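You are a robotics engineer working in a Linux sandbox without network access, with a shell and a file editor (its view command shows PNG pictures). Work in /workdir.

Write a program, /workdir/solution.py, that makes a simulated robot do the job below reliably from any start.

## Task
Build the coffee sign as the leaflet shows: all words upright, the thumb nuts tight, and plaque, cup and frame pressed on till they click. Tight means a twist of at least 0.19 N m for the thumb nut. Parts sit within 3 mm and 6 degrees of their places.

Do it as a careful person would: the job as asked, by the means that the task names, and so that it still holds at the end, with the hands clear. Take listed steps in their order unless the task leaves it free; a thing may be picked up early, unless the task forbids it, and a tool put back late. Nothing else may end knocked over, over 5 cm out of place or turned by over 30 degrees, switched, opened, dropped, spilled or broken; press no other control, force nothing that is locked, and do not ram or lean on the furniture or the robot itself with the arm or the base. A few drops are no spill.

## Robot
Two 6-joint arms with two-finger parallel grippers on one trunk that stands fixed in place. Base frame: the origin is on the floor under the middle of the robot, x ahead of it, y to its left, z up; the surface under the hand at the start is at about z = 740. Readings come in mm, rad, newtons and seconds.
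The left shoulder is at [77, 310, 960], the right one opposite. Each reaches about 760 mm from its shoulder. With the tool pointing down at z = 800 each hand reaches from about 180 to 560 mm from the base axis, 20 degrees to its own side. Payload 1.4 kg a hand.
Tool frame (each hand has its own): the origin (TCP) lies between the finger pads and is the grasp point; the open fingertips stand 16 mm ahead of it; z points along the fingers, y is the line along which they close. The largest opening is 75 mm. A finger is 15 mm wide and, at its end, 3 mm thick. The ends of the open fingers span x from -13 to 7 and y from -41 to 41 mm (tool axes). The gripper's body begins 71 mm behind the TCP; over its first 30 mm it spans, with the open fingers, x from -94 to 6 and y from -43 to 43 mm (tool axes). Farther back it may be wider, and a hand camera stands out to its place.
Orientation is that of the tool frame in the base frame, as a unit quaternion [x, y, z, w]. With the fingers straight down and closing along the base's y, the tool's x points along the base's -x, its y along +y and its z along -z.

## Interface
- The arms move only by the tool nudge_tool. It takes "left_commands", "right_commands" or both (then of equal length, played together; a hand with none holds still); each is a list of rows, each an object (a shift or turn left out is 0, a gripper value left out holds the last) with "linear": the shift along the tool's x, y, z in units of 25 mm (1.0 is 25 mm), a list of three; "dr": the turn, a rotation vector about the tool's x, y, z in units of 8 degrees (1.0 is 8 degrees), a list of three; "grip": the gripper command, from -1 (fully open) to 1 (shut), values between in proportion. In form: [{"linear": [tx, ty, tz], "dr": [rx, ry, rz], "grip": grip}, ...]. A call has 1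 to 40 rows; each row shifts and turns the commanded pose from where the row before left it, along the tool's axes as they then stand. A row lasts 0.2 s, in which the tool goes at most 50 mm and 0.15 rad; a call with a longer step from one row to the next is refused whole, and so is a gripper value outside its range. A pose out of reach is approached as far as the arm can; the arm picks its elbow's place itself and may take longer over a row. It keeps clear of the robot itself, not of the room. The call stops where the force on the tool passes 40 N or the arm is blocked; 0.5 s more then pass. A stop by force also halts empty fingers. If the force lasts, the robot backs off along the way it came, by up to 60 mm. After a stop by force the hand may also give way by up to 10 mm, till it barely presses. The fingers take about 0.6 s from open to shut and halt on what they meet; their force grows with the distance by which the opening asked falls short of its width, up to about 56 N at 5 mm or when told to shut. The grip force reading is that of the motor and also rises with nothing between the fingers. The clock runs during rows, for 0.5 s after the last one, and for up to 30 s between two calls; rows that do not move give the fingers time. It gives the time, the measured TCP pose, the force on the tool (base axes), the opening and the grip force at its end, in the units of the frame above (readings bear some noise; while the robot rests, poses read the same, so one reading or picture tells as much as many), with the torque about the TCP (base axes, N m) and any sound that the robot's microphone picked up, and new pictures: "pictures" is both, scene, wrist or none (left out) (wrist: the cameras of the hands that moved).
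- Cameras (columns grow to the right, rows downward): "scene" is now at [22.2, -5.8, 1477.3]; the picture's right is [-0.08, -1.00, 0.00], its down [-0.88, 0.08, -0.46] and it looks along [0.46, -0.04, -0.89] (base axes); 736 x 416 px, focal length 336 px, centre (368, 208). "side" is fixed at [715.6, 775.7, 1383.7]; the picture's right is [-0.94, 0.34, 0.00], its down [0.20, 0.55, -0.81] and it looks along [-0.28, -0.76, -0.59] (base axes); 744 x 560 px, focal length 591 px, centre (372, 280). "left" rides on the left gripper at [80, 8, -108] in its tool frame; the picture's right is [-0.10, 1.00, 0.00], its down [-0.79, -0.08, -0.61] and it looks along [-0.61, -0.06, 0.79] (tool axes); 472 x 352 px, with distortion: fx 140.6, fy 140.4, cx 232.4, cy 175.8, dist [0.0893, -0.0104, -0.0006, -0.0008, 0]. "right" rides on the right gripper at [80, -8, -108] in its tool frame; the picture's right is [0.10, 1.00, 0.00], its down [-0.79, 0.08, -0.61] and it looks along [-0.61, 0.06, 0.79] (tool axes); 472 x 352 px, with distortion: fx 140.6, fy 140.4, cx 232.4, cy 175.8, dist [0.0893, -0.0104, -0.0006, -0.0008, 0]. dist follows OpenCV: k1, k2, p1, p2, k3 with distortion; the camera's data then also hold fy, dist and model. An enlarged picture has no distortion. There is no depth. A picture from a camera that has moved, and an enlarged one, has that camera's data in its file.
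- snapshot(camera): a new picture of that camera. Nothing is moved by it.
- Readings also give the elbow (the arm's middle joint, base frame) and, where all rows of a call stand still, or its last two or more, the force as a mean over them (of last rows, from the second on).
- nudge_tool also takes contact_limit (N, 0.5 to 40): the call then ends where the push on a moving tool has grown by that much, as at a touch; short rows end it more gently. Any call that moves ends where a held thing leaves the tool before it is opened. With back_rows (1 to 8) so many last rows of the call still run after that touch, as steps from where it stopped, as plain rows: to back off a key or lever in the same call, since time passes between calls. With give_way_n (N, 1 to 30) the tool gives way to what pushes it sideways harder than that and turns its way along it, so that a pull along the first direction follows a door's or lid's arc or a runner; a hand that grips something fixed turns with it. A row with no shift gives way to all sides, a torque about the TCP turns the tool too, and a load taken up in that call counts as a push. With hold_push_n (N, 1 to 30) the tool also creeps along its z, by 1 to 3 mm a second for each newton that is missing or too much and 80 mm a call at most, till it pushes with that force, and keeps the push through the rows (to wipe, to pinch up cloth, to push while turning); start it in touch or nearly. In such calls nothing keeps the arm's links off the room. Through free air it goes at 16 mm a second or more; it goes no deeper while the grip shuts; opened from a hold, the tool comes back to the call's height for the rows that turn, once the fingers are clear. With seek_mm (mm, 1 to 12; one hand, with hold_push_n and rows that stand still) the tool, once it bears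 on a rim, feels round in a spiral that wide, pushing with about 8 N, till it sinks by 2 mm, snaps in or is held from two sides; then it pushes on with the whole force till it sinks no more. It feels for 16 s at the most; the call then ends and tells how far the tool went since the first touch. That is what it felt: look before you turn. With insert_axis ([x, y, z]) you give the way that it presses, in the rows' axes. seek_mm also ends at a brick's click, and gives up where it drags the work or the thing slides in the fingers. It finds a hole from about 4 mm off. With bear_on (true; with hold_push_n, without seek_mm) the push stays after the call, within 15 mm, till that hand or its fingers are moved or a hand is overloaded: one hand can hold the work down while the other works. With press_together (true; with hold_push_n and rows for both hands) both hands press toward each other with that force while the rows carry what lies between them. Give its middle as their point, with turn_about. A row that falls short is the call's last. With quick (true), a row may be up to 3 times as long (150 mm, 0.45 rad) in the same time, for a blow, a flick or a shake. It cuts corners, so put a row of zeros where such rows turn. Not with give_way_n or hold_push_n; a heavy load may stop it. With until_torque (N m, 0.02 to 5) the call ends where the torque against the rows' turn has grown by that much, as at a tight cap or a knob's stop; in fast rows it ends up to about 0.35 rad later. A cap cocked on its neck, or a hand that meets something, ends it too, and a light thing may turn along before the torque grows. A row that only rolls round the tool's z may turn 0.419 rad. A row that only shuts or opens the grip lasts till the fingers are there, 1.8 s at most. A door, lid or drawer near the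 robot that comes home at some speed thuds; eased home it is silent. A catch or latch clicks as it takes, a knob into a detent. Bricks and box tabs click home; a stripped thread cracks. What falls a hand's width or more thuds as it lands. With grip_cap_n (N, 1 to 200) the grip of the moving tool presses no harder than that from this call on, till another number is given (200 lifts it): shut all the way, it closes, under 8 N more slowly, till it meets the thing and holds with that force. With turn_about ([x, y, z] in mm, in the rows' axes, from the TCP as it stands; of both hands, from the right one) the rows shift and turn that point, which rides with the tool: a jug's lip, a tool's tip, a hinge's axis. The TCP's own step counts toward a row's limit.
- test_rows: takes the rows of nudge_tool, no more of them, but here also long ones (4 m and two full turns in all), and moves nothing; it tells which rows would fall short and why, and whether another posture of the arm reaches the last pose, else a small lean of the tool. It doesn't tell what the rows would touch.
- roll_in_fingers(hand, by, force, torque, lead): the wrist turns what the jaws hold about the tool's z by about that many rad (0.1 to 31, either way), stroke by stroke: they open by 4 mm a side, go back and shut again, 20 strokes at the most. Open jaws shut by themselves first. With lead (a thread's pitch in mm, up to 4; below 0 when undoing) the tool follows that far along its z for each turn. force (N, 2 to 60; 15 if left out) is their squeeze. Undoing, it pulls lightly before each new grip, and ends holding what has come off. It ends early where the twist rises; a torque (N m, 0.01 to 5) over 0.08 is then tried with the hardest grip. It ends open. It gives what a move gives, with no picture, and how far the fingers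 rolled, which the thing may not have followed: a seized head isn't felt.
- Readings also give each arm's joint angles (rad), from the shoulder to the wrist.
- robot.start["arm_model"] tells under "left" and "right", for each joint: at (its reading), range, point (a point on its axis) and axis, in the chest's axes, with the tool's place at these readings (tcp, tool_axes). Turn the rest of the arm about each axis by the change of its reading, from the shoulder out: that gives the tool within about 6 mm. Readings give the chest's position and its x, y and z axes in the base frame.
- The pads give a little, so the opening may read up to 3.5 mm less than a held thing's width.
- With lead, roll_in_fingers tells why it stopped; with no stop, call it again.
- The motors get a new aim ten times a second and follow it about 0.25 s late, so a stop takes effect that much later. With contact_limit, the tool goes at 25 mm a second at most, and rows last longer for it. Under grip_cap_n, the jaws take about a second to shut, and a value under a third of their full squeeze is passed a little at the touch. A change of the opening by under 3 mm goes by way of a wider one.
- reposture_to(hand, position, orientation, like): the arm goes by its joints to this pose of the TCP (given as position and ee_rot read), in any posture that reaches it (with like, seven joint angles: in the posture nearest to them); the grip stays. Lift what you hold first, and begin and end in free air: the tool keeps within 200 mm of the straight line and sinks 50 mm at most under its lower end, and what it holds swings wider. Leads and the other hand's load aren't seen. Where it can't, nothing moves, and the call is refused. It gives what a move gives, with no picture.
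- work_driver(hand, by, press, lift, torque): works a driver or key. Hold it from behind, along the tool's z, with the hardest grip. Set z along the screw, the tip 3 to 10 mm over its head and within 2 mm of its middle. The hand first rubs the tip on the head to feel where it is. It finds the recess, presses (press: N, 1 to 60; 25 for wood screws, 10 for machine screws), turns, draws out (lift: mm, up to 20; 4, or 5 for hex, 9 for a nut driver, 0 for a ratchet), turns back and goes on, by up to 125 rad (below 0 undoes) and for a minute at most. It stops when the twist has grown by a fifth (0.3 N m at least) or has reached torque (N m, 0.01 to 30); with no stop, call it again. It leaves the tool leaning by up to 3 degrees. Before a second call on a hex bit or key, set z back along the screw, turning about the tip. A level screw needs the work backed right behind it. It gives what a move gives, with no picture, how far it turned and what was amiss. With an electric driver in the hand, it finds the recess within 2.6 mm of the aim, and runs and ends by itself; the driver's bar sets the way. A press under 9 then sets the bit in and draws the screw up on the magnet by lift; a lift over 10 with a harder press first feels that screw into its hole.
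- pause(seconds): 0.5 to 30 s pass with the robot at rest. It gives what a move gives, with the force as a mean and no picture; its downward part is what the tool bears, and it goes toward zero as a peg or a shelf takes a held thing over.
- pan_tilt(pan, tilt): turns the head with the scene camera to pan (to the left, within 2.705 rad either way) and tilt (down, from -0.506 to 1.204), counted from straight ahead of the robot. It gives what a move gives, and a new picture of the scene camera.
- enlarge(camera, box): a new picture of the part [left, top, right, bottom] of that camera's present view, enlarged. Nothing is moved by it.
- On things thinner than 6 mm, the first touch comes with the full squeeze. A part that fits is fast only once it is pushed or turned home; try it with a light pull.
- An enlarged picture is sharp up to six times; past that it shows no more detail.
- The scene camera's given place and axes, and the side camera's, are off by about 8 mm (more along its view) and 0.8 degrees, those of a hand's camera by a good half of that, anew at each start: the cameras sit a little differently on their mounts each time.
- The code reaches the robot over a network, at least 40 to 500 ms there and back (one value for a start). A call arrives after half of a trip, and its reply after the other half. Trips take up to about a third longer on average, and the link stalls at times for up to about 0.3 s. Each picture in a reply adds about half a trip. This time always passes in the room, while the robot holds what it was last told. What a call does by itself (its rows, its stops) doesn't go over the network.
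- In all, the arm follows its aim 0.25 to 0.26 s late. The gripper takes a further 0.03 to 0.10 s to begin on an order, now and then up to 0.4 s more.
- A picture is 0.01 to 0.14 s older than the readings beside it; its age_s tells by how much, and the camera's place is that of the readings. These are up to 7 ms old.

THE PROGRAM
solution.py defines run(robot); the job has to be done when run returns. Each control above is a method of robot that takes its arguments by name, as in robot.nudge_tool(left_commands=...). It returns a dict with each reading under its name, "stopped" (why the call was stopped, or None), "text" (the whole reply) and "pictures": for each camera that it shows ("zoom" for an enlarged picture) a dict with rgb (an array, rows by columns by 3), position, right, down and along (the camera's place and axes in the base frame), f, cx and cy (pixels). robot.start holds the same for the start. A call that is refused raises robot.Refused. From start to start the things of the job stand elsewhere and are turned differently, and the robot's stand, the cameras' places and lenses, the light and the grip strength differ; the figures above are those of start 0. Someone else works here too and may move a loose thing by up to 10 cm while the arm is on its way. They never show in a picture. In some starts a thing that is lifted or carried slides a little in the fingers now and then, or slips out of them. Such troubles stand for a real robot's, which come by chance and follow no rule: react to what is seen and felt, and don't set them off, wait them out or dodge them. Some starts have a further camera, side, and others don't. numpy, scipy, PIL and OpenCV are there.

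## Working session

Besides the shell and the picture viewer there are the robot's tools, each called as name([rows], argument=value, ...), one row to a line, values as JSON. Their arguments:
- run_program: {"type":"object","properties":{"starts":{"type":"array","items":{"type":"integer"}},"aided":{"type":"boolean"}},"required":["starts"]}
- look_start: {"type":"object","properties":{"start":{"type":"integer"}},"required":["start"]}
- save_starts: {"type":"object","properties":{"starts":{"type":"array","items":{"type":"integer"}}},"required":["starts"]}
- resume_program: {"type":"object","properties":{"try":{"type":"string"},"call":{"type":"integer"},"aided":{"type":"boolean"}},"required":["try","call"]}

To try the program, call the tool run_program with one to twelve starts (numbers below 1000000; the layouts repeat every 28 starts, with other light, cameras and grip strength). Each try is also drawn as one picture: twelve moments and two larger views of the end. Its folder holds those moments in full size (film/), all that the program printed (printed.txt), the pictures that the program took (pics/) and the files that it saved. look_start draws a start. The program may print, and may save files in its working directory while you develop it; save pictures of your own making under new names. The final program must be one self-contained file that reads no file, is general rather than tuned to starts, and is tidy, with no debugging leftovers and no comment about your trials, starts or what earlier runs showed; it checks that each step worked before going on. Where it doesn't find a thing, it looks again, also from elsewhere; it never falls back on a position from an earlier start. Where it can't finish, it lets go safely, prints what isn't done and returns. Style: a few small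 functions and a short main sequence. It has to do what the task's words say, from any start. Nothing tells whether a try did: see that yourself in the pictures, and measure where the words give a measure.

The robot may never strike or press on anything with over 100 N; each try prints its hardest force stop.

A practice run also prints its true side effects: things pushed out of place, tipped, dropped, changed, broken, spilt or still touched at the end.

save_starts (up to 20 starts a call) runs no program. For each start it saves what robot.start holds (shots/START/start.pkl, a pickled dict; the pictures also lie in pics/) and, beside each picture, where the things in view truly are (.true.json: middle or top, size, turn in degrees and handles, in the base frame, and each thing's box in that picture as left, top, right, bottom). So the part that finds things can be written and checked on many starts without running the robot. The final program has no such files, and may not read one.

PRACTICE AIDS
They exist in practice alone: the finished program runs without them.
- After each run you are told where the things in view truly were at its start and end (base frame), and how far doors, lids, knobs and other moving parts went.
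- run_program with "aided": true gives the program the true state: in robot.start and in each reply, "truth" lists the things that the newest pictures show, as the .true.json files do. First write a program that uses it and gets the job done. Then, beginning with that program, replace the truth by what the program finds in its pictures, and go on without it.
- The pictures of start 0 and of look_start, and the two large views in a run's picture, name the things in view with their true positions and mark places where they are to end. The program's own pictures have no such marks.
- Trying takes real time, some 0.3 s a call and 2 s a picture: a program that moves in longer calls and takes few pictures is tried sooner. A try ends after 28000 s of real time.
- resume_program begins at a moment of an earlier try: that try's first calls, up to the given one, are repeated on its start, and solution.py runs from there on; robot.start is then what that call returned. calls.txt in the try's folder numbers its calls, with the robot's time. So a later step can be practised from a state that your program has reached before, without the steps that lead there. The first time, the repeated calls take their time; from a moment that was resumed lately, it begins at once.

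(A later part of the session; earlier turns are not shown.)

```bash
cd /workdir && cat src/f_kin.py src/g_arm.py src/k_bench.py src/l_survey.py
```

```text
# ---------------------------------------------------------------- kinematics

FINGERS_DOWN = np.diag([-1.0, 1, -1, 1])
JOINT_AXES = np.eye(3)[[2, 1, 1, 1, 0, 2]]
LINKS = np.array([(20, 0, 0), (0, 0, 264), (245, 0, 60), (0, 0, -74), (0, 0, 0), (-44, 0, -166.3)])
JOINT_RANGES = np.array([(-2.0, 2.0), (-1.53, 2.05), (-1.05, 1.48), (-3.1, -0.035), (-1.53, 1.53), (-2.05, 2.05)])


def shoulder(side):
    return np.array([60, 300.0 * side, 960])


def link_poses(side, joints):
    """The frames of the six joints and of the tool. side is 1 for the left arm, -1 for the right."""
    frames, T = [], pose(shoulder(side))
    for axis, link, angle in zip(JOINT_AXES, LINKS, joints):
        frames.append(T @ pose(turn=axis * angle))
        T = frames[-1] @ pose(link)
    return frames + [T @ FINGERS_DOWN]


def joints_for(side, tools):
    """The joint angles for one tool pose or an array of them; out of reach, the elbow is straight."""
    wrist = tools[..., :3, :] @ (-44, 0, -166.3, 1) - shoulder(side)
    swing = np.arctan2(wrist[..., 1], wrist[..., 0])
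    x, y, z = np.moveaxis(tools[..., :3, :3] * (-1, 1, -1), (-2, -1), (0, 1))
    x, y = np.cos(swing) * x + np.sin(swing) * y, np.cos(swing) * y - np.sin(swing) * x
    pitch = np.arctan2(x[2], z[2])
    out, up = length(wrist[..., :2]) - 20 + 74 * np.sin(pitch), wrist[..., 2] + 74 * np.cos(pitch)
    upper, fore = length(LINKS[1:3])
    bend = np.arccos(np.clip((out ** 2 + up ** 2 - upper ** 2 - fore ** 2) / (2 * upper * fore), -1, 1))
    lift = np.arctan2(out, up) - np.arctan2(fore * np.sin(bend), upper + fore * np.cos(bend))
    elbow = bend - np.arctan2(LINKS[2, 0], LINKS[2, 2])
    return np.stack([swing, lift, elbow, pitch - lift - elbow, -np.arcsin(np.clip(y[2], -1, 1)),
                     np.arctan2(y[0], y[1])], -1)


def leeway(joints):
    """How far the joint nearest to its end is from there; below zero the pose is out of reach."""
    return np.minimum(joints - JOINT_RANGES[:, 0], JOINT_RANGES[:, 1] - joints).min(-1)


def finger_shapes(sign):
    """A finger's tip and the rest of it, with the pad at y = 0."""
    def solid(*levels):
        return np.vstack([prism(rectangle(back, 6.5, 0, sign * thick), z) for z, back, thick in levels]), FINGER
    return (Shape([solid((16, -4, 2.2), (-2, -21, 5.5))], spacing=1.0),
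            Shape([solid((-2, -22, 6.5), (-42, -66, 31)), solid((-40, -93, 32), (-71, -93, 32))], spacing=9.0))


FINGERS = {sign: finger_shapes(sign) for sign in (-1, 1)}
PALM = Shape([(prism(rectangle(-94, 6, -46, 46), -56, -100), DARK), (prism(circle(-44, 0, 32, 8), -100, -170), DARK)],
             spacing=9.0)
STALK = Shape([(apply(pose((80, 0, -108), (0, -0.66, 0)), prism(rectangle(-23, 23, -30, 30), -36, 8)), DARK),
               (prism(rectangle(-20, 80, -14, 14), -110, -135), DARK)],
              spacing=9.0)
LIMBS = {2: Shape([(np.vstack([prism(rectangle(x - 45, x + 45, -50, 50), z - 50, z + 50)
                               for x, z in ((0, 10), (245, 60))]), DARK)], spacing=99.0),
         4: Shape([(prism(circle(0, 0, 55, 8), -60, 60), DARK)], spacing=99.0)}


def hand_points(opening):
    """Points all over the hand, in the tool's axes."""
    fingers = [shape.points[::every] + (0, sign * opening / 2, 0)
               for sign, shapes in FINGERS.items() for shape, every in zip(shapes, (4, 1))]
    return np.vstack([*fingers, PALM.points[::3], STALK.points[::2]])


class Grips:
    """The ways to hold a thing between upright pads: tool poses in the thing's axes, and what each costs.

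    places tell where the fingertips may go, the best first; the hand may lean about the line along which they close.
    """

    def __init__(self, width, places, yaws=range(15, 360, 30)):
        poses, costs = [], []
        for (x, y, z), yaw, lean in itertools.product(places, yaws, (28, 22, 12, 0, -10, -20, -29, -37, -44)):
            tool = pose(turn=(0, lean * DEG, 0)) @ FINGERS_DOWN @ pose((-1, 0, -11))
            poses.append(flat(x, y, yaw * DEG, z - apply(tool, FINGERS[1][0].corners)[:, 2].min()) @ tool)
            costs.append((lean / 25) ** 2 + (length(np.subtract((x, y), places[0][:2])) / 30) ** 2)
        self.width, self.poses, self.costs = width, np.array(poses), np.array(costs)


def along(*offsets, height=2.0):
    return [(0, 0, height)] + [(sign * offset, 0, height) for offset in offsets for sign in (-1, 1)]


GRIPS = {TAG: Grips(56, [(0, y, 2) for y in (0, 20, -20, -40)], (-90, 90)),
         NUT: Grips(25.1, along(height=4.5)),
         PLAQUE: Grips(24, along(25, 50), (0, 180)),
         CUP: Grips(26, [(0, -2, 2)], (0, 180)),
         LONG_RAIL: Grips(15, along(30, 60, 90), (0, 180)),
         SHORT_RAIL: Grips(15, along(30, 60), (0, 180))}
HANDLES = [Grips(6, [(*STUDS[1], BOARD_TOP + 3)]), Grips(6, [(*SNAP_PEGS[9], BOARD_TOP + 1)])]
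PRESSES = {shape: Grips(0, along(height=THICK)) for shape in GRIPS}
PRESSES[TAG] = Grips(0, prism([(0, 0), (-18, -44), (18, -44), (-18, 26), (18, 26)], TAG_THICK))


# ---------------------------------------------------------------- cameras and arms

DETOUR = np.array([0.009, 0, 0, 0, 0.02, 0.02])     # takes up the slack of the joints that a descent leaves still


class Camera(Body):
    def __init__(self, robot, name, picture, local, parent=None):
        super().__init__(local, parent=parent, name=name)
        self.robot, self.f = robot, picture["f"]
        self.centre, self.size = np.array([picture["cx"], picture["cy"]]), np.array(picture["rgb"].shape[1::-1])

    def enlarge(self, rays):
        """An enlarged view that holds these directions, each given as (right, down) per unit of depth."""
        pixels = np.clip(self.f * np.array(rays) + self.centre, 0, self.size)
        size = self.size * max(*np.ptp(pixels, axis=0) / self.size, 1 / 6)
        low = np.clip((pixels.min(0) + pixels.max(0) - size) / 2, 0, self.size - size)
        box = [round(edge) for edge in (*low, *(low + size))]
        return View(self.robot.enlarge(camera=self.name, box=box)["pictures"]["zoom"], self)

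    def view_of(self, points, margin):
        """An enlarged view that holds these points, with a margin in mm."""
        p = apply(inv(self.pose), points)
        return self.enlarge(np.vstack([(p[:, :2] + m) / np.maximum(p[:, 2:], 20) for m in (-margin, margin)]))


class Arm:
    """One arm: its readings, what pictures have told about their errors, and its moves.

    tool.pose is where the tool truly is, read is where the robot thinks it is, aim is where it was told to go.
    """

    def __init__(self, robot, hand):
        self.robot, self.hand, self.side = robot, hand, 1 if hand == "left" else -1
        self.errors = np.zeros(18)      # of the joints' zeros, the shoulder's pose and the tool's pose
        self.doubt = linalg.block_diag(np.eye(6) * (2 * DEG) ** 2, spread(9, 0.9), spread(1.5, 0.6))
        self.play = np.eye(4)
        self.tool = Body(np.eye(4))
        self.jaws = {sign: Body(np.eye(4), parent=self.tool) for sign in FINGERS}
        self.tips, self.hull = ([Body(np.eye(4), FINGERS[sign][k], jaw) for sign, jaw in self.jaws.items()]
                                for k in (0, 1))
        self.hull += [Body(np.eye(4), PALM, self.tool), *self.tips]
        self.clicked = False
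        self.take(robot.start)
        self.aim, self.parked = self.read, False
        self.held, self.grip, self.grasp = None, None, None     # a part, the number of its grip, its pose in the hand
        picture = robot.start["pictures"][hand]
        self.camera = Camera(robot, hand, picture, inv(self.read) @ camera_pose(picture), self.tool)

    def take(self, reply):
        position, turn, self.opening, self.force, self.torque = (
            np.array(reply[f"{self.hand}_{key}"]) for key in ("position", "ee_rot", "opening", "ft_force", "ft_torque"))
        self.reply, self.read = reply, pose(position, Rotation.from_quat(turn).as_rotvec())
        self.tool.local = self.links()[-1] @ self.play
        self.clicked |= any("heard" in line and "snap" in line for line in reply["text"].splitlines())
        [note("   ", line) for line in reply["text"].splitlines() if "heard" in line]  #DEV
        for sign, jaw in self.jaws.items():
            jaw.local = pose((0, sign * self.opening / 2, 0))

    def footing(self):
        place = pose(shoulder(self.side))
        return place @ untwist(self.errors[6:12]) @ inv(place)

    def links(self):
        """Where the joints and the tool truly are, as far as the errors are known."""
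        frames = link_poses(self.side, joints_for(self.side, self.read) + self.errors[:6])
        return self.footing() @ np.array([*frames[:-1], frames[-1] @ untwist(self.errors[12:])])

    def limbs(self):
        """What else of the arm hides things from the head's camera."""
        return [Body(self.tool.pose, STALK)] + [Body(self.links()[k], shape) for k, shape in LIMBS.items()]

    def joints_at(self, targets):
        """What the joints read when the tool truly is at a pose, or at each of an array of poses."""
        tools = inv(self.footing()) @ targets @ inv(untwist(self.errors[12:]) @ self.play)
        return joints_for(self.side, tools) - self.errors[:6]

    def aim_for(self, target):
        return link_poses(self.side, self.joints_at(target))[-1]

    def forecast(self):
        """How the tool's pose depends on the errors, and its covariance."""
        *joints, tool = self.links()
        slopes = np.column_stack([*(adjoint(inv(tool) @ joint)[:, 3:] @ axis for joint, axis in zip(joints, JOINT_AXES)),
                                  adjoint(inv(tool) @ pose(shoulder(self.side))), np.eye(6)])
        return slopes, slopes @ self.doubt @ slopes.T + spread(0.9, 0.2)

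    def learn(self, covariance):
        """Improves the errors from the tool's pose as a picture has just set it."""
        seen, (slopes, expected) = self.tool.local, self.forecast()
        gain = self.doubt @ slopes.T @ inv(expected)
        self.errors = self.errors + gain @ twist(inv(self.links()[-1]) @ seen)
        self.doubt = self.doubt - gain @ (expected - covariance) @ gain.T
        self.play = inv(self.links()[-1]) @ seen

    def send(self, rows, **options):
        """Plays rows; tells whether they ran to their end."""
        for first in range(0, len(rows), 40):
            self.take(self.robot.nudge_tool(**{self.hand + "_commands": rows[first:first + 40]}, **options))
            if self.reply["stopped"]:
                note("STOP", self.reply["stopped"])  #DEV
                self.aim = self.read
                if self.held and self.opening < GRIPS[self.held.shape].width - 5:
                    raise Failure(f"the {self.held.name} slipped out of the fingers")
                return False
        return True

    def follow(self, aims, **options):
        steps = [twist(inv(a) @ b) for a, b in itertools.pairwise([self.aim, *aims])]
        self.aim, self.parked = aims[-1], False
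        return self.send([{"linear": (s[:3] / 25).tolist(), "dr": (s[3:] / (8 * DEG)).tolist()} for s in steps],
                         **options)

    def glide(self, target, pace=10.0, **options):
        """Moves the tool along a straight line, by pace mm a row."""
        way = twist(inv(self.aim) @ self.aim_for(target))
        count = int(max(length(way[:3]) / pace, length(way[3:]) / 0.1)) + 1
        return self.follow([self.aim @ untwist(way * (k + 1) / count) for k in range(count)], **options)

    def route(self, corners):
        """Aims, one for each row, that lead straight through these sets of joint angles."""
        aims = []
        for a, b in itertools.pairwise(corners):
            rough = [link_poses(self.side, joints)[-1] for joints in np.linspace(a, b, 6)]
            steps = np.array([twist(inv(p) @ q) for p, q in itertools.pairwise(rough)])
            count = int(5 * max(length(steps[:, :3]).max() / 36, length(steps[:, 3:]).max() / 0.13)) + 1
            aims += [link_poses(self.side, joints)[-1] for joints in np.linspace(a, b, count + 1)[1:]]
        return aims

    def trim(self, share):
        """Makes later moves allow for a share of what the tool now misses its aim by."""
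        self.aim = self.aim @ untwist(share * twist(inv(self.aim) @ self.read))

    def settle(self, target, tolerance=0.4):
        """Brings the tool to a target in free air, always from above and from one side, for the joints' friction."""
        aim = self.aim_for(target)
        aside = [link_poses(self.side, joints_for(self.side, raised(aim, 8)) + share * DETOUR)[-1]
                 for share in (1, 1, 0.6, 0.3)]
        for _ in range(7):
            self.follow([raised(self.aim, max(aim[2, 3] + 8 - self.aim[2, 3], 0)), *aside,
                         *(raised(aim, height) for height in np.linspace(8, 0, 6))])
            off = (self.tool.pose - target)[:3, 3] * (1, 1, 0.4)
            if length(off) < tolerance and length(twist(inv(self.tool.pose) @ target)[3:]) < tolerance * DEG:
                break
            self.trim(0.7 if length(off) < 1.5 else 1)

    def open_to(self, width):
        self.send([{"grip": float(np.clip(1 - width / 37.5, -1, 1))}])


# ---------------------------------------------------------------- keeping track of things

WIDE = [(-1.25, -1.2), (1.25, 0.66)]       # the part of a hand camera's view that shows the table
SURE, SEEN = 0.68, 0.45     # shares of a thing's edges that a picture has to confirm


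class Part(Body):
    """A part of the sign: loose without a parent, else in a hand or on the board."""

    def __init__(self, name, shape, seats):
        super().__init__(np.eye(4), shape, name=name)
        self.seats, self.done = seats, False


class Bench:
    """The arms, the kit and what is known of the table. things lists those of the kit whose places are known."""

    def __init__(self, robot):
        self.robot, self.arms = robot, [Arm(robot, "left"), Arm(robot, "right")]
        self.board, self.parts, self.things = Body(np.eye(4), BOARD, name="board"), [Part(*p) for p in PARTS], []
        self.head = Camera(robot, "scene", robot.start["pictures"]["scene"], np.eye(4), Body(np.eye(4)))
        self.fixtures = np.full(MAP_SIZE, TABLE, np.float32)    # heights of what is not part of the kit
        self.tabletop = np.zeros(MAP_SIZE, bool)

    def loose(self, shape=None):
        return [part for part in self.parts
                if part in self.things and part.parent is None and shape in (None, part.shape)]

    def heights(self, without=None):
        grid = np.full(MAP_SIZE, TABLE, np.float32)
        solids = [apply(thing.pose, corners) for thing in self.things for corners in thing.shape.solids
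                  if thing is not without]
        for corners in sorted(solids, key=lambda c: c[:, 2].max()):
            stamp(grid, corners, corners[:, 2].max())
        return np.maximum(grid, self.fixtures)

    def travel(self, arm, target):
        """Takes a hand to a pose, drawn in and lifted as far as it takes to clear everything on the way."""
        arm.play, arm.aim = np.eye(4), arm.read
        heights, points = grown(self.heights(without=arm.held), 16), hand_points(arm.opening)
        if arm.held:
            points = np.r_[points, apply(arm.held.local, arm.held.shape.points[::4])]
        start, end = joints_for(arm.side, arm.aim), arm.joints_at(target)
        routes = []
        for draw in np.arange(0.05, 0.8, 0.1):
            over = np.clip([start, end] + draw * np.array([0, -1, 0.4, 0.6, 0, 0]), *(JOINT_RANGES + (0.02, -0.02)).T)
            room = headroom(heights, np.array(arm.route(np.linspace(*over, 12))), points).min()
            routes.append((room, over))
            if room > 40:
                break
        if not arm.follow(arm.route([start, *max(routes, key=lambda route: route[0])[1], end])):
            raise Failure(f"the {arm.hand} arm was stopped on its way")

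    def park(self, arm):
        if not arm.parked:
            self.travel(arm, flat(135, 505 * arm.side, 70 * DEG * arm.side, 990) @ FINGERS_DOWN)
            arm.parked = True

    def visit(self, arm, target):
        """Takes a hand to a pose with the other one out of the way."""
        self.park(self.arms[arm is self.arms[0]])
        self.travel(arm, target)

    def look(self, arm, doubts=(), close_up=None, from_above=None):
        """Fits the hand and all things to a picture from the hand.

        doubts holds the covariances of things that may be off; of the points close_up the hand takes a further
        picture, and the head of the points from_above.
        """
        views, screens, doubt = [arm.camera.enlarge(WIDE)], arm.hull, arm.forecast()[1]
        free = {thing: sliding(0.5, 0.5) for thing in self.things if thing.parent is None}
        if close_up is not None:
            views.append(arm.camera.view_of(close_up, 12))
        if from_above is not None:
            views.append(self.head.view_of(from_above, 25))
            views[-1].screens, free[self.head] = arm.limbs(), spread(0.3, 0.05)
        before = arm.tool.pose  #DEV
        if np.trace(doubt[:3, :3]) > 12:
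            for share in (1, 0.3):
                search(views[0], self.things, arm.tool, share * doubt, screens)
        free |= {**dict(doubts), arm.tool: doubt}
        fit = Fit(views, self.things, free, screens, reach=7)
        if any(fit.quality(thing) < SURE for thing in doubts):
            note("  poor", shot(fit, views, "look"), [round(fit.quality(thing), 2) for thing in doubts])  #DEV
            fit = self.fit_anew(fit, views, free, doubts, screens)
        if all(fit.support(thing) > SEEN for thing in doubts):
            arm.learn(fit.covariance(arm.tool))
        note(" look", arm.hand, shot(fit, views, "look"), tw(inv(before) @ arm.tool.pose), " ".join(f"{t.name}:{fit.support(t):.2f}" for t in self.things if fit.extent(t) > 80 and (fit.support(t) < 0.6 or t in dict(doubts))))  #DEV
        for thing in doubts:
            if fit.support(thing) < SEEN:
                raise Failure(f"the {thing.name} is not where it should be")
        return fit

    def fit_anew(self, first, views, free, doubts, screens):
        """Searches more widely for things that a first fit left in doubt, and returns the better fit."""
        score, found = sum(map(first.quality, doubts)), [body.local for body in free]
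        for body, prior in zip(free, first.priors):
            body.local = prior
        for thing, doubt in doubts.items():
            search(views[0], self.things, thing, 12 * doubt, screens)
        second = Fit(views, self.things, free | {thing: 4 * doubt for thing, doubt in doubts.items()}, screens, reach=7)
        if sum(map(second.quality, doubts)) > score + 0.03:
            return second
        for body, local in zip(free, found):
            body.local = local
        return first

    def calibrate(self, arm):
        """Finds where the camera sits on the hand, from the fingertips, and then how the arm's readings err."""
        x, y = self.board.pose[:2, 3]
        stands = [flat(0.3 * x + ahead, 0.3 * y + aside * arm.side, yaw * DEG * arm.side, TABLE + height) @ FINGERS_DOWN
                  for ahead, aside, yaw, height in [(220, 260, 0, 110), (320, 200, -95, 100), (200, 30, -10, 120)]]
        views = []
        for stand in stands:
            self.visit(arm, stand)
            views.append(arm.camera.view_of(np.vstack([apply(t.pose, t.shape.corners) for t in arm.tips]), 14))
        given, trials = arm.camera.local, []
        for view in views:
            arm.camera.local = given
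            search(view, arm.tips, arm.camera, spread(4, 0.01))
            fit = Fit(views, arm.tips, {arm.camera: spread(4, 0.01)}, arm.hull, reach=4)
            trials.append((sum(map(fit.support, arm.tips)), arm.camera.local))
            note("mount", shot(fit, views, "m"), trials[-1][0], (arm.camera.local - given)[:3, 3])  #DEV
        arm.camera.local = max(trials, key=lambda trial: trial[0])[1]
        for stand in reversed(stands):
            self.visit(arm, stand)
            self.look(arm)


# ---------------------------------------------------------------- surveying

def viewpoints(bench):
    """Sets of pictures of the table: from the head, from the head turned aside, and from each hand."""
    for pan in (0, 0.3, -0.3):
        bench.head.parent.local = camera_pose(bench.robot.pan_tilt(pan=pan, tilt=1.03)["pictures"]["scene"])
        yield [bench.head.enlarge([(u, v), (u + 0.6, v + 0.34)]) for u in (-0.8, -0.27, 0.26) for v in (-0.3, 0)]
    for arm in bench.arms if bench.board in bench.things else ():
        bench.visit(arm, flat(260, 260 * arm.side, 0, TABLE + 220) @ FINGERS_DOWN)
        bench.look(arm)
        yield [arm.camera.enlarge([(u, v), (u + 1.1, v + 0.8)]) for u in (-1.05, -0.05) for v in (-0.85, -0.15)]


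def recognise(bench, views):
    """Adds to the known things those that are missing and show in these pictures."""
    overview, board = Overview(views), bench.board
    area = np.zeros(MAP_SIZE, np.uint8)
    stamp(area, rectangle(160, 840, -660, 660), 1)
    area = (area > 0) & (bench.fixtures < TABLE + 20)
    for shape in (BOARD, TAG, LONG_RAIL, PLAQUE, SHORT_RAIL, CUP, NUT):
        missing = [thing for thing in (board, *bench.parts) if thing.shape is shape and thing not in bench.things]
        riders = [part for part in bench.parts if part.parent in missing]
        places = overview.find(shape, len(missing), area, bench.things, riders) if missing else []
        for thing, place in zip(missing, places):
            thing.local = place
            bench.things += [thing, *riders]
        if board not in bench.things:
            return
        if shape in (BOARD, NUT) and views[0].camera is bench.head:
            doubts = {thing: sliding(3, 2) if bench.tabletop.any() else sliding(40, 4)
                      for thing in (board, *bench.loose())}
            fit = Fit(views, bench.things, {bench.head: spread(8, 0.8), **doubts}, reach=14 if shape is BOARD else 5)
            note("  head", tw(bench.head.local), shot(fit, views, "") if shape is NUT else "", " ".join(f"{t.name}:{fit.support(t):.2f}" for t in bench.things if t.parent or t is board))  #DEV
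            overview = Overview(views)
        if places and shape is TAG:
            read_tags(views, missing[:len(places)])
        if places and shape is PLAQUE:
            read_plaque(views, *missing)


def survey(bench):
    """Draws the arms aside and finds the board and all loose parts anew."""
    for arm in bench.arms:
        bench.park(arm)
    held = [arm.held for arm in bench.arms if arm.held]
    bench.things = []
    for views in viewpoints(bench):
        recognise(bench, views)
        if bench.things and not bench.tabletop.any():
            hull = np.zeros(MAP_SIZE, np.uint8)
            stamp(hull, np.vstack([apply(thing.pose, thing.shape.corners) for thing in bench.things]), 1)
            bench.tabletop, bench.fixtures = grown(hull, 10) > 0, Overview(views, 0).clutter(bench.things)
        if len(bench.things + held) > len(bench.parts):
            break
    bench.things += held
```

```bash
cd /workdir && cat src/m_plan.py src/p_act.py src/r_build.py src/z_main.py
```

```text
# ---------------------------------------------------------------- choosing hands, grips and places

SPARE_OPENING = 9.0
BLOCKED = 1000.0
WORK_DISTANCE = 445.0


def reach_costs(bench, grips, places):
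    """What it costs to hold a thing at each of some places, by each arm (rows) and each grip (columns)."""
    tools = places[..., None, :, :] @ grips.poses
    above = tools.copy()
    above[..., 2, 3] = TABLE + HOVER + 20
    room = np.stack([np.minimum(leeway(arm.joints_at(tools)), leeway(arm.joints_at(above))) for arm in bench.arms], -2)
    return np.where(room > 0.04, grips.costs + (np.maximum(0.4 - room, 0) / 0.18) ** 2, BLOCKED)


def grip_costs(bench, thing, places, grips=None):
    """As reach_costs, with more where the hand comes near other things."""
    grips, heights = grips or GRIPS[thing.shape], bench.heights(without=None if thing is bench.board else thing)
    tools, points = places[..., None, :, :] @ grips.poses, hand_points(grips.width + SPARE_OPENING)
    crowding = sum(cost * (headroom(grown(grid, margin), tools, points) < 0.3) for grid, margin, cost
                   in ((heights, 0, BLOCKED), (heights, 2, 4), (heights, 6, 1), (bench.fixtures, 30, 3)))
    return reach_costs(bench, grips, places) + crowding[..., None, :]


def seat_costs(bench, part):
    """The same at each of a part's seats, where a good posture counts more."""
    return 3 * grip_costs(bench, part, bench.board.pose @ part.seats)


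def cheapest(bench, thing, costs):
    """The arm and the number of the grip with the least cost."""
    arm, grip = np.unravel_index(costs.argmin(), costs.shape)
    if costs[arm, grip] >= BLOCKED:
        raise Failure(f"no hand can get at the {thing.name}")
    return bench.arms[arm], grip


def gaps_at(bench, thing, places, keep_clear=0):
    """How much free table a thing would have around it at each of some places."""
    taken = np.uint8((bench.heights(without=thing) > TABLE + 1) | ~bench.tabletop) | keep_clear
    room = CELL * cv2.distanceTransform(1 - taken, cv2.DIST_L2, 3)
    return headroom(TABLE - room, places, thing.shape.points[::5] * (1, 1, 0))


def stopover(bench, thing, here, there, keep_clear=0):
    """Where best to lay a thing down, given what each grip costs here and at its goal.

    Returns the cost of the whole way, the costs of the first leg, and the place.
    """
    points = MAP_CORNER + CELL * 8 * np.argwhere(bench.tabletop[::8, ::8])
    turns = np.array([flat(0, 0, yaw) for yaw in np.arange(0, 1 if thing.shape is NUT else 360, 22.5) * DEG])
    spots = (np.array([flat(x, y, z=0) for x, y in points])[:, None] @ turns).reshape(-1, 4, 4)
    gaps = gaps_at(bench, thing, spots, keep_clear)
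    free = np.random.default_rng(0).permutation(np.flatnonzero(gaps > 7))[:2500]
    if not len(free):
        raise Failure(f"there is no room to lay the {thing.name} down")
    spots, tightness = spots[free], (np.maximum(25 - gaps[free], 0) / 12) ** 2

    def whole_way(costs):
        onward = np.minimum((costs + there).min((1, 2)), 80 + np.minimum(costs.min(2), 40).sum(1))
        return (here + costs).min((1, 2)) + onward + tightness

    near = np.argsort(whole_way(reach_costs(bench, GRIPS[thing.shape], spots)))[:100]
    spots, tightness = spots[near], tightness[near]
    costs = grip_costs(bench, thing, spots)
    best = whole_way(costs).argmin()
    return whole_way(costs)[best], here + costs[best], spots[best]


def way_out(bench, thing):
    """Poses along the best straight way over free table to a place where a thing can be grasped."""
    ways = np.array([[pose((*(distance * way), 0)) @ thing.pose for distance in range(0, 91, 15)]
                     for way in circle(0, 0, 1)])
    gaps = gaps_at(bench, thing, ways)
    costs = grip_costs(bench, thing, ways).min((2, 3)) + np.arange(7) + 3 * (gaps < 10)
    costs += 20 * np.cumsum((gaps < 2) & (np.arange(7) > 0), axis=1) + BLOCKED * (np.arange(7) < 2)
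    way, end = np.unravel_index(costs.argmin(), costs.shape)
    if costs[way, end] >= BLOCKED:
        raise Failure(f"no hand can get at the {thing.name}")
    return ways[way, :end + 1]


def best_stroke(bench, nut):
    """The arm that turns a nut best, its grip at the start of a stroke, and the stroke's angle."""
    costs = grip_costs(bench, nut, nut.pose)
    step = costs.shape[1] // 12
    worst = np.maximum.accumulate([np.roll(costs, k * step, axis=1) for k in range(8)])[1:]
    angles = np.arange(1, 8) * 30 * DEG
    totals = worst + 30 / angles[:, None, None]
    longest = totals.min((1, 2)).argmin()
    arm, grip = cheapest(bench, nut, totals[longest])
    return arm, GRIPS[NUT].poses[grip], angles[longest]


# ---------------------------------------------------------------- handling

def reach_for(bench, thing, arm, grip, opening):
    """Looks at a thing from just above it, and lowers the fingers to their place on it."""
    note("reach", thing.name, arm.hand, tw(thing.pose)[[0, 1, 5]], grip[:2, 3], np.arcsin(grip[2, 0]) / DEG)  #DEV
    bench.visit(arm, raised(thing.pose @ grip, HOVER))
    arm.open_to(opening)
    bench.look(arm, {thing.parent or thing: sliding(2, 3)})
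    arm.settle(raised(thing.pose @ grip, 17), 1.0)
    arm.glide(thing.pose @ grip, pace=3)


def grasp(thing, arm, width):
    arm.open_to(0)
    note(" gripped", float(arm.opening), arm.force)  #DEV
    if not width - 4 < arm.opening < width + 1.5:
        raise Failure(f"the fingers missed the {thing.name}")


def pick_up(bench, part, costs):
    """Lifts a part by the cheapest of its grips. Returns the arm that holds it."""
    grips = GRIPS[part.shape]
    arm, arm.grip = cheapest(bench, part, costs)
    grip = grips.poses[arm.grip]
    reach_for(bench, part, arm, grip, grips.width + SPARE_OPENING)
    arm.grasp = untwist(twist(inv(arm.tool.pose) @ part.pose @ grip) * (1, 0, 1, 0, 1, 0)) @ inv(grip)
    grasp(part, arm, grips.width)
    arm.held, part.parent, part.local = part, arm.tool, arm.grasp
    arm.glide(raised(arm.tool.pose, HOVER))
    return arm


def withdraw(arm, opening):
    """Opens the fingers where they are and lifts them clear."""
    arm.held = None
    arm.open_to(opening)
    arm.trim(0.5)
    arm.glide(raised(arm.tool.pose, max(TABLE + HOVER + 22 - arm.tool.pose[2, 3], 0)))


def look_at_load(bench, arm, over_board=True):
    """Looks how the held part sits between the pads, along which it may have slid."""
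    part, axes = arm.held, adjoint(inv(arm.grasp) @ pose((0, 0, 10)))
    part.local = arm.grasp
    doubts = {part: axes @ spread((1.2, 0.4, 0.8), (0.4, 2.5, 0.4)) @ axes.T}
    if over_board:
        corners = apply(part.pose, part.shape.corners)
        bench.look(arm, doubts | {bench.board: sliding(1.5, 1)}, corners if part.shape in (NUT, CUP) else None, corners)
    else:
        bench.look(arm, doubts)
    note("  in hand", tw(part.local @ inv(arm.grasp)))  #DEV
    if length(offsets(part, arm.tool.pose @ arm.grasp)).max() > 2.5:
        arm.grasp = part.local


def offsets(part, target):
    """How far each corner of a part is from where it would be at a target pose."""
    return apply(part.pose, part.shape.corners) - apply(target, part.shape.corners)


def push(arm, depth, force):
    """Lowers the tool step by step till it bears with a force, or with half of it after a click, and eases off."""
    start, height, idle = arm.aim, arm.read[2, 3], arm.force[2]
    for above, below in itertools.pairwise(np.linspace(0, depth, int(depth / 3.5) + 2)):
        went = arm.follow([raised(start, -step) for step in np.linspace(above, below, 4)[1:]])
        if not went or (arm.force[2] - idle > force / (1 + arm.clicked) and arm.read[2, 3] > height - below + 1):
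            break
    note("  pushed", below, idle, arm.force, arm.clicked, (arm.read - start)[:3, 3])  #DEV
    if went and arm.force[2] - idle > 4:
        arm.follow([raised(start, arm.read[2, 3] - height)] * 2)


def lay_down(bench, arm, spot):
    part = arm.held
    note("put", part.name, tw(spot)[[0, 1, 5]])  #DEV
    bench.visit(arm, raised(spot @ inv(part.local), HOVER))
    with contextlib.suppress(Failure):
        look_at_load(bench, arm, over_board=False)
    arm.settle(raised(spot @ inv(arm.grasp), 7), 1.0)
    push(arm, 9, 8)
    part.parent, part.local = None, spot
    withdraw(arm, GRIPS[part.shape].width + SPARE_OPENING)


def carry(bench, part, costs, spot):
    """Takes a part to another place on the table."""
    arm = pick_up(bench, part, costs)
    lay_down(bench, arm, spot)
    bench.look(arm, {part: sliding(2, 3)})


def touch(bench, part, places):
    """Sets shut fingers on top of a part, so that they can follow it through some places."""
    presses = PRESSES[part.shape]
    arm, number = cheapest(bench, part, grip_costs(bench, part, places, presses).max(0))
    grip = raised(presses.poses[number], 2)
    reach_for(bench, part, arm, grip, 0)
    return arm, grip


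def drag_free(bench, part):
    """Slides a part that no hand can grasp to where one can."""
    way = way_out(bench, part)
    arm, grip = touch(bench, part, way)
    pressing = {"hold_push_n": 4, "insert_axis": (-arm.read[2, :3]).tolist()}
    arm.send([{}] * 8, **pressing)
    note(" drag", tw(way[-1])[:2], arm.force, tw(arm.tool.pose)[:3])  #DEV
    arm.glide(way[-1] @ grip, pace=3, **pressing)
    note(" dragged", arm.force, tw(arm.tool.pose)[:3])  #DEV
    arm.trim(1)
    withdraw(arm, 0)
    survey(bench)


def fetch(bench, part):
    """Gets a part into a hand, held so that it can go on one of its seats. Returns the arm and that seat."""
    twins = bench.loose(part.shape) if part.shape is not TAG else []
    heres, theres = [grip_costs(bench, t, t.pose) for t in twins], [seat_costs(bench, t).min(0) for t in twins]
    reassign(twins, [[min((here + there).min(), 30) for here in heres] for there in theres])
    for _ in range(6):
        if part not in bench.things:
            raise Failure(f"the {part.name} was not found")
        here, there = grip_costs(bench, part, part.pose), seat_costs(bench, part)
        direct = here + there.min(0)
        note("fetch", part.name, here.min(), there.min(), direct.min())  #DEV
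        if here.min() >= BLOCKED:
            drag_free(bench, part)
            continue
        if direct.min() > here.min() + there.min() + 5:
            total, first_leg, spot = stopover(bench, part, here, there.min(0))
            note(" stopover", total)  #DEV
            if total + 5 < direct.min():
                carry(bench, part, first_leg, spot)
                continue
        arm = pick_up(bench, part, direct)
        return arm, Body(part.seats[there[:, bench.arms.index(arm), arm.grip].argmin()], parent=bench.board)
    raise Failure(f"the {part.name} cannot be held as its seat needs")


def draw_board_in(bench):
    """Pulls a far board by one of its pins to where the hands can work on it upright."""
    board = bench.board
    if board.pose[0, 3] < WORK_DISTANCE + 35:
        return
    goal = pose((WORK_DISTANCE - board.pose[0, 3], 0, 0)) @ board.pose
    lane = np.zeros(MAP_SIZE, np.uint8)
    stamp(lane, np.vstack([apply(board.pose, BOARD.corners), apply(goal, 1.1 * BOARD.corners)]), 1)
    for part in bench.loose():
        if lane[cells(apply(part.pose, part.shape.points))].any():
            there = 3 * reach_costs(bench, GRIPS[part.shape], goal @ part.seats).min(0)
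            carry(bench, part, *stopover(bench, part, grip_costs(bench, part, part.pose), there, lane)[1:])
    handle = min(HANDLES, key=lambda grips: (board.pose @ grips.poses[0])[0, 3])
    arm, number = cheapest(bench, board, grip_costs(bench, board, board.pose, handle) + reach_costs(bench, handle, goal))
    reach_for(bench, board, arm, handle.poses[number], handle.width + SPARE_OPENING)
    grasp(board, arm, handle.width)
    arm.glide(goal @ handle.poses[number], pace=4)
    arm.glide(arm.tool.pose)
    withdraw(arm, 20)
    survey(bench)


# ---------------------------------------------------------------- building

TIGHT = 0.4     # N m as read, well over the twist asked for even with the joints' friction in the reading


def line_up(bench, arm, seat, height):
    """Brings the held part exactly over its seat."""
    part = arm.held
    look_at_load(bench, arm)
    for _ in range(5):
        target = raised(seat.pose, height) @ inv(part.local)
        if leeway(arm.joints_at(target)) < 0.01:
            raise Failure(f"the {part.name} has turned in the fingers")
        arm.settle(target)
        look_at_load(bench, arm)
        miss = offsets(part, raised(seat.pose, height))
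        note(" miss", tw(inv(raised(seat.pose, height)) @ part.pose))  #DEV
        if length(miss[:, :2].mean(0)) < 0.55 and length(miss[:, :2]).max() < 1.0 and abs(miss[:, 2]).max() < 2.2:
            break


def insert(bench, arm, seat):
    """Lowers the held part over its pins; tells whether it went on."""
    part = arm.held
    entry = (STUD_TOP if part.shape in (TAG, NUT) else PEG_TOP) - seat.local[2, 3]
    line_up(bench, arm, seat, entry + 3)
    stages = {TAG: [(9, 7, entry - 3), (entry + 6, 7, 3.5)], NUT: [(18, 5, 3)]}.get(part.shape, [(34, 20, 5)])
    for depth, force, allowed in stages:
        push(arm, depth, force)
        look_at_load(bench, arm)
        note(" depth", tw(inv(seat.pose) @ part.pose), offsets(part, seat.pose)[:, 2].max())  #DEV
        if offsets(part, seat.pose)[:, 2].max() > allowed and not arm.clicked:
            arm.glide(raised(arm.tool.pose, entry + 8 - offsets(part, seat.pose)[:, 2].min()), pace=3)
            return False
    return True


def place(bench, part):
    """Sets a loose part on its pins and lets go of it."""
    arm, seat = fetch(bench, part)
    bench.visit(arm, raised(seat.pose, HOVER + 2 - seat.local[2, 3]) @ inv(part.local))
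    arm.clicked = False
    if not any(insert(bench, arm, seat) for _ in range(4)):
        raise Failure(f"the {part.name} does not go on its pins")
    part.parent, part.local = bench.board, seat.local
    part.done = part.shape is TAG or (part.shape is not NUT and arm.clicked)
    withdraw(arm, GRIPS[part.shape].width + SPARE_OPENING)
    if bench.look(arm, {bench.board: sliding(2, 2)}).support(part) < SEEN and not arm.clicked:
        part.parent, part.done = None, False
        raise Failure(f"the {part.name} did not stay on its seat")


def press_home(bench, part):
    """Presses on a part that sits on its pegs till it clicks."""
    arm, _ = touch(bench, part, part.pose[None])
    arm.clicked = False
    push(arm, 34, 30)
    withdraw(arm, 0)
    if not arm.clicked:
        raise Failure(f"the {part.name} did not click")


def turn_nut(arm, axis, grip, sweep):
    """Turns a gripped nut clockwise, slowly once it resists. Returns the angle reached and whether it is tight."""
    angle, torques = 0, []
    while angle < sweep - DEG:
        if 0 < len(torques) < 5 or sum(torques[-2:]) > 0.25:
            angle += 3 * DEG
            arm.follow([arm.aim_for(axis @ flat(0, 0, -angle, 0) @ grip)])
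            torques.append(arm.torque[2])
            if sum(torques[-2:]) > 2 * TIGHT or sum(torques[-5:]) > 4.1 * TIGHT:
                note("  tight", angle / DEG, np.array(torques))  #DEV
                return angle, True
        elif arm.follow(arc(arm, axis, grip, angle, sweep, 0.1), until_torque=0.15):
            angle = sweep
        else:
            angle, torques = sweep / 2 - yaw_of(flat(0, 0, sweep / 2) @ inv(axis) @ arm.tool.pose @ inv(grip)), [0]
    note("  turned", arm.torque, arm.force, np.array(torques))  #DEV
    return angle, False


def arc(arm, axis, grip, start, end, step):
    angles = np.linspace(start, end, int(abs(end - start) / step) + 2)[1:]
    return [arm.aim_for(axis @ flat(0, 0, -angle, 0) @ grip) for angle in angles]


def tighten(bench, nut):
    """Screws a nut down its stud, stroke by stroke, till it is tight."""
    arm, grip, sweep = best_stroke(bench, nut)
    note("tighten", nut.name, arm.hand, sweep / DEG, np.arcsin(grip[2, 0]) / DEG)  #DEV
    stud, yaw, width = nut.seats[0, :2, 3], yaw_of(nut.pose), GRIPS[NUT].width
    bench.visit(arm, raised(nut.pose @ grip, 25))
    arm.open_to(width + 17)
    for _ in range(int(70 / sweep)):
        before = nut.local
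        try:
            bench.look(arm, {nut: spread((0.2, 0.2, 1.5), (0.5, 0.5, 3)), bench.board: sliding(3, 3)})
            before = flat(*stud, yaw_of(before), np.clip(nut.local[2, 3], BOARD_TOP + TAG_THICK + 0.5, STUD_TOP))
        finally:
            nut.local = before
        note(" nut", nut.local[2, 3], tw(bench.board.pose)[[0, 1, 5]])  #DEV
        axis, height = flat(*nut.pose[:2, 3], yaw, nut.pose[2, 3]), nut.local[2, 3]
        arm.settle(axis @ grip, 0.8)
        grasp(nut, arm, width)
        angle, tight = turn_nut(arm, raised(axis, -2 if height > THREAD_TOP - 1.5 else 0), grip, sweep)
        if tight and height < BOARD_TOP + TAG_THICK + 2.5:
            return withdraw(arm, width + 17)
        arm.open_to(width + 17)
        arm.trim(1)
        arm.follow(arc(arm, raised(axis, 1), grip, angle, 0, 0.14))
        if tight:
            break
    raise Failure(f"the {nut.name} does not run down its stud")


def install(bench, part):
    if part.parent is None:
        place(bench, part)
    if not part.done:
        (tighten if part.shape is NUT else press_home)(bench, part)
    part.done = True


def regroup(bench):
    """After a mishap: lifts the hands clear, finds everything again and lays down what a hand still holds."""
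    for arm in bench.arms:
        if arm.held and abs(arm.opening - GRIPS[arm.held.shape].width) < 5:
            arm.trim(1)
            arm.glide(raised(arm.tool.pose, max(TABLE + HOVER + 22 - arm.tool.pose[2, 3], 0)), pace=5)
        elif not arm.parked:
            if arm.held:
                arm.held.parent = None
            withdraw(arm, arm.opening + SPARE_OPENING)
    survey(bench)
    for arm in bench.arms:
        if arm.held:
            there = seat_costs(bench, arm.held).min(0)
            here = np.full(there.shape, BLOCKED)
            here[bench.arms.index(arm), arm.grip] = 0
            lay_down(bench, arm, stopover(bench, arm.held, here, there)[2])
            survey(bench)


def attempt(bench, step, *arguments, tries=5):
    """Does a step, regrouping after each mishap; tells whether it came off."""
    for retry in range(tries):
        try:
            if retry:
                regroup(bench)
            if bench.board not in bench.things:
                raise Failure("the board was not found")
            step(bench, *arguments)
            mark(bench)  #DEV
            return True
        except (Failure, bench.robot.Refused) as mishap:
            note("MISHAP", mishap)  #DEV
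            mark(bench)  #DEV
            print(f"Mishap: {mishap}.")
    return False


def build(bench):
    survey(bench)
    if all(attempt(bench, Bench.calibrate, arm) for arm in reversed(bench.arms)):
        attempt(bench, draw_board_in)
        for part in bench.parts:
            if not attempt(bench, install, part):
                break


def run(robot):
    robot = watched(robot)  #DEV
    bench = Bench(robot)
    for step in (build, regroup):
        try:
            step(bench)
        except (Failure, robot.Refused) as mishap:
            print(f"Mishap: {mishap}.")
    left = [part.name for part in bench.parts if not part.done]
    print(f"Not done: {', '.join(left)}." if left else "The sign is built.")
```

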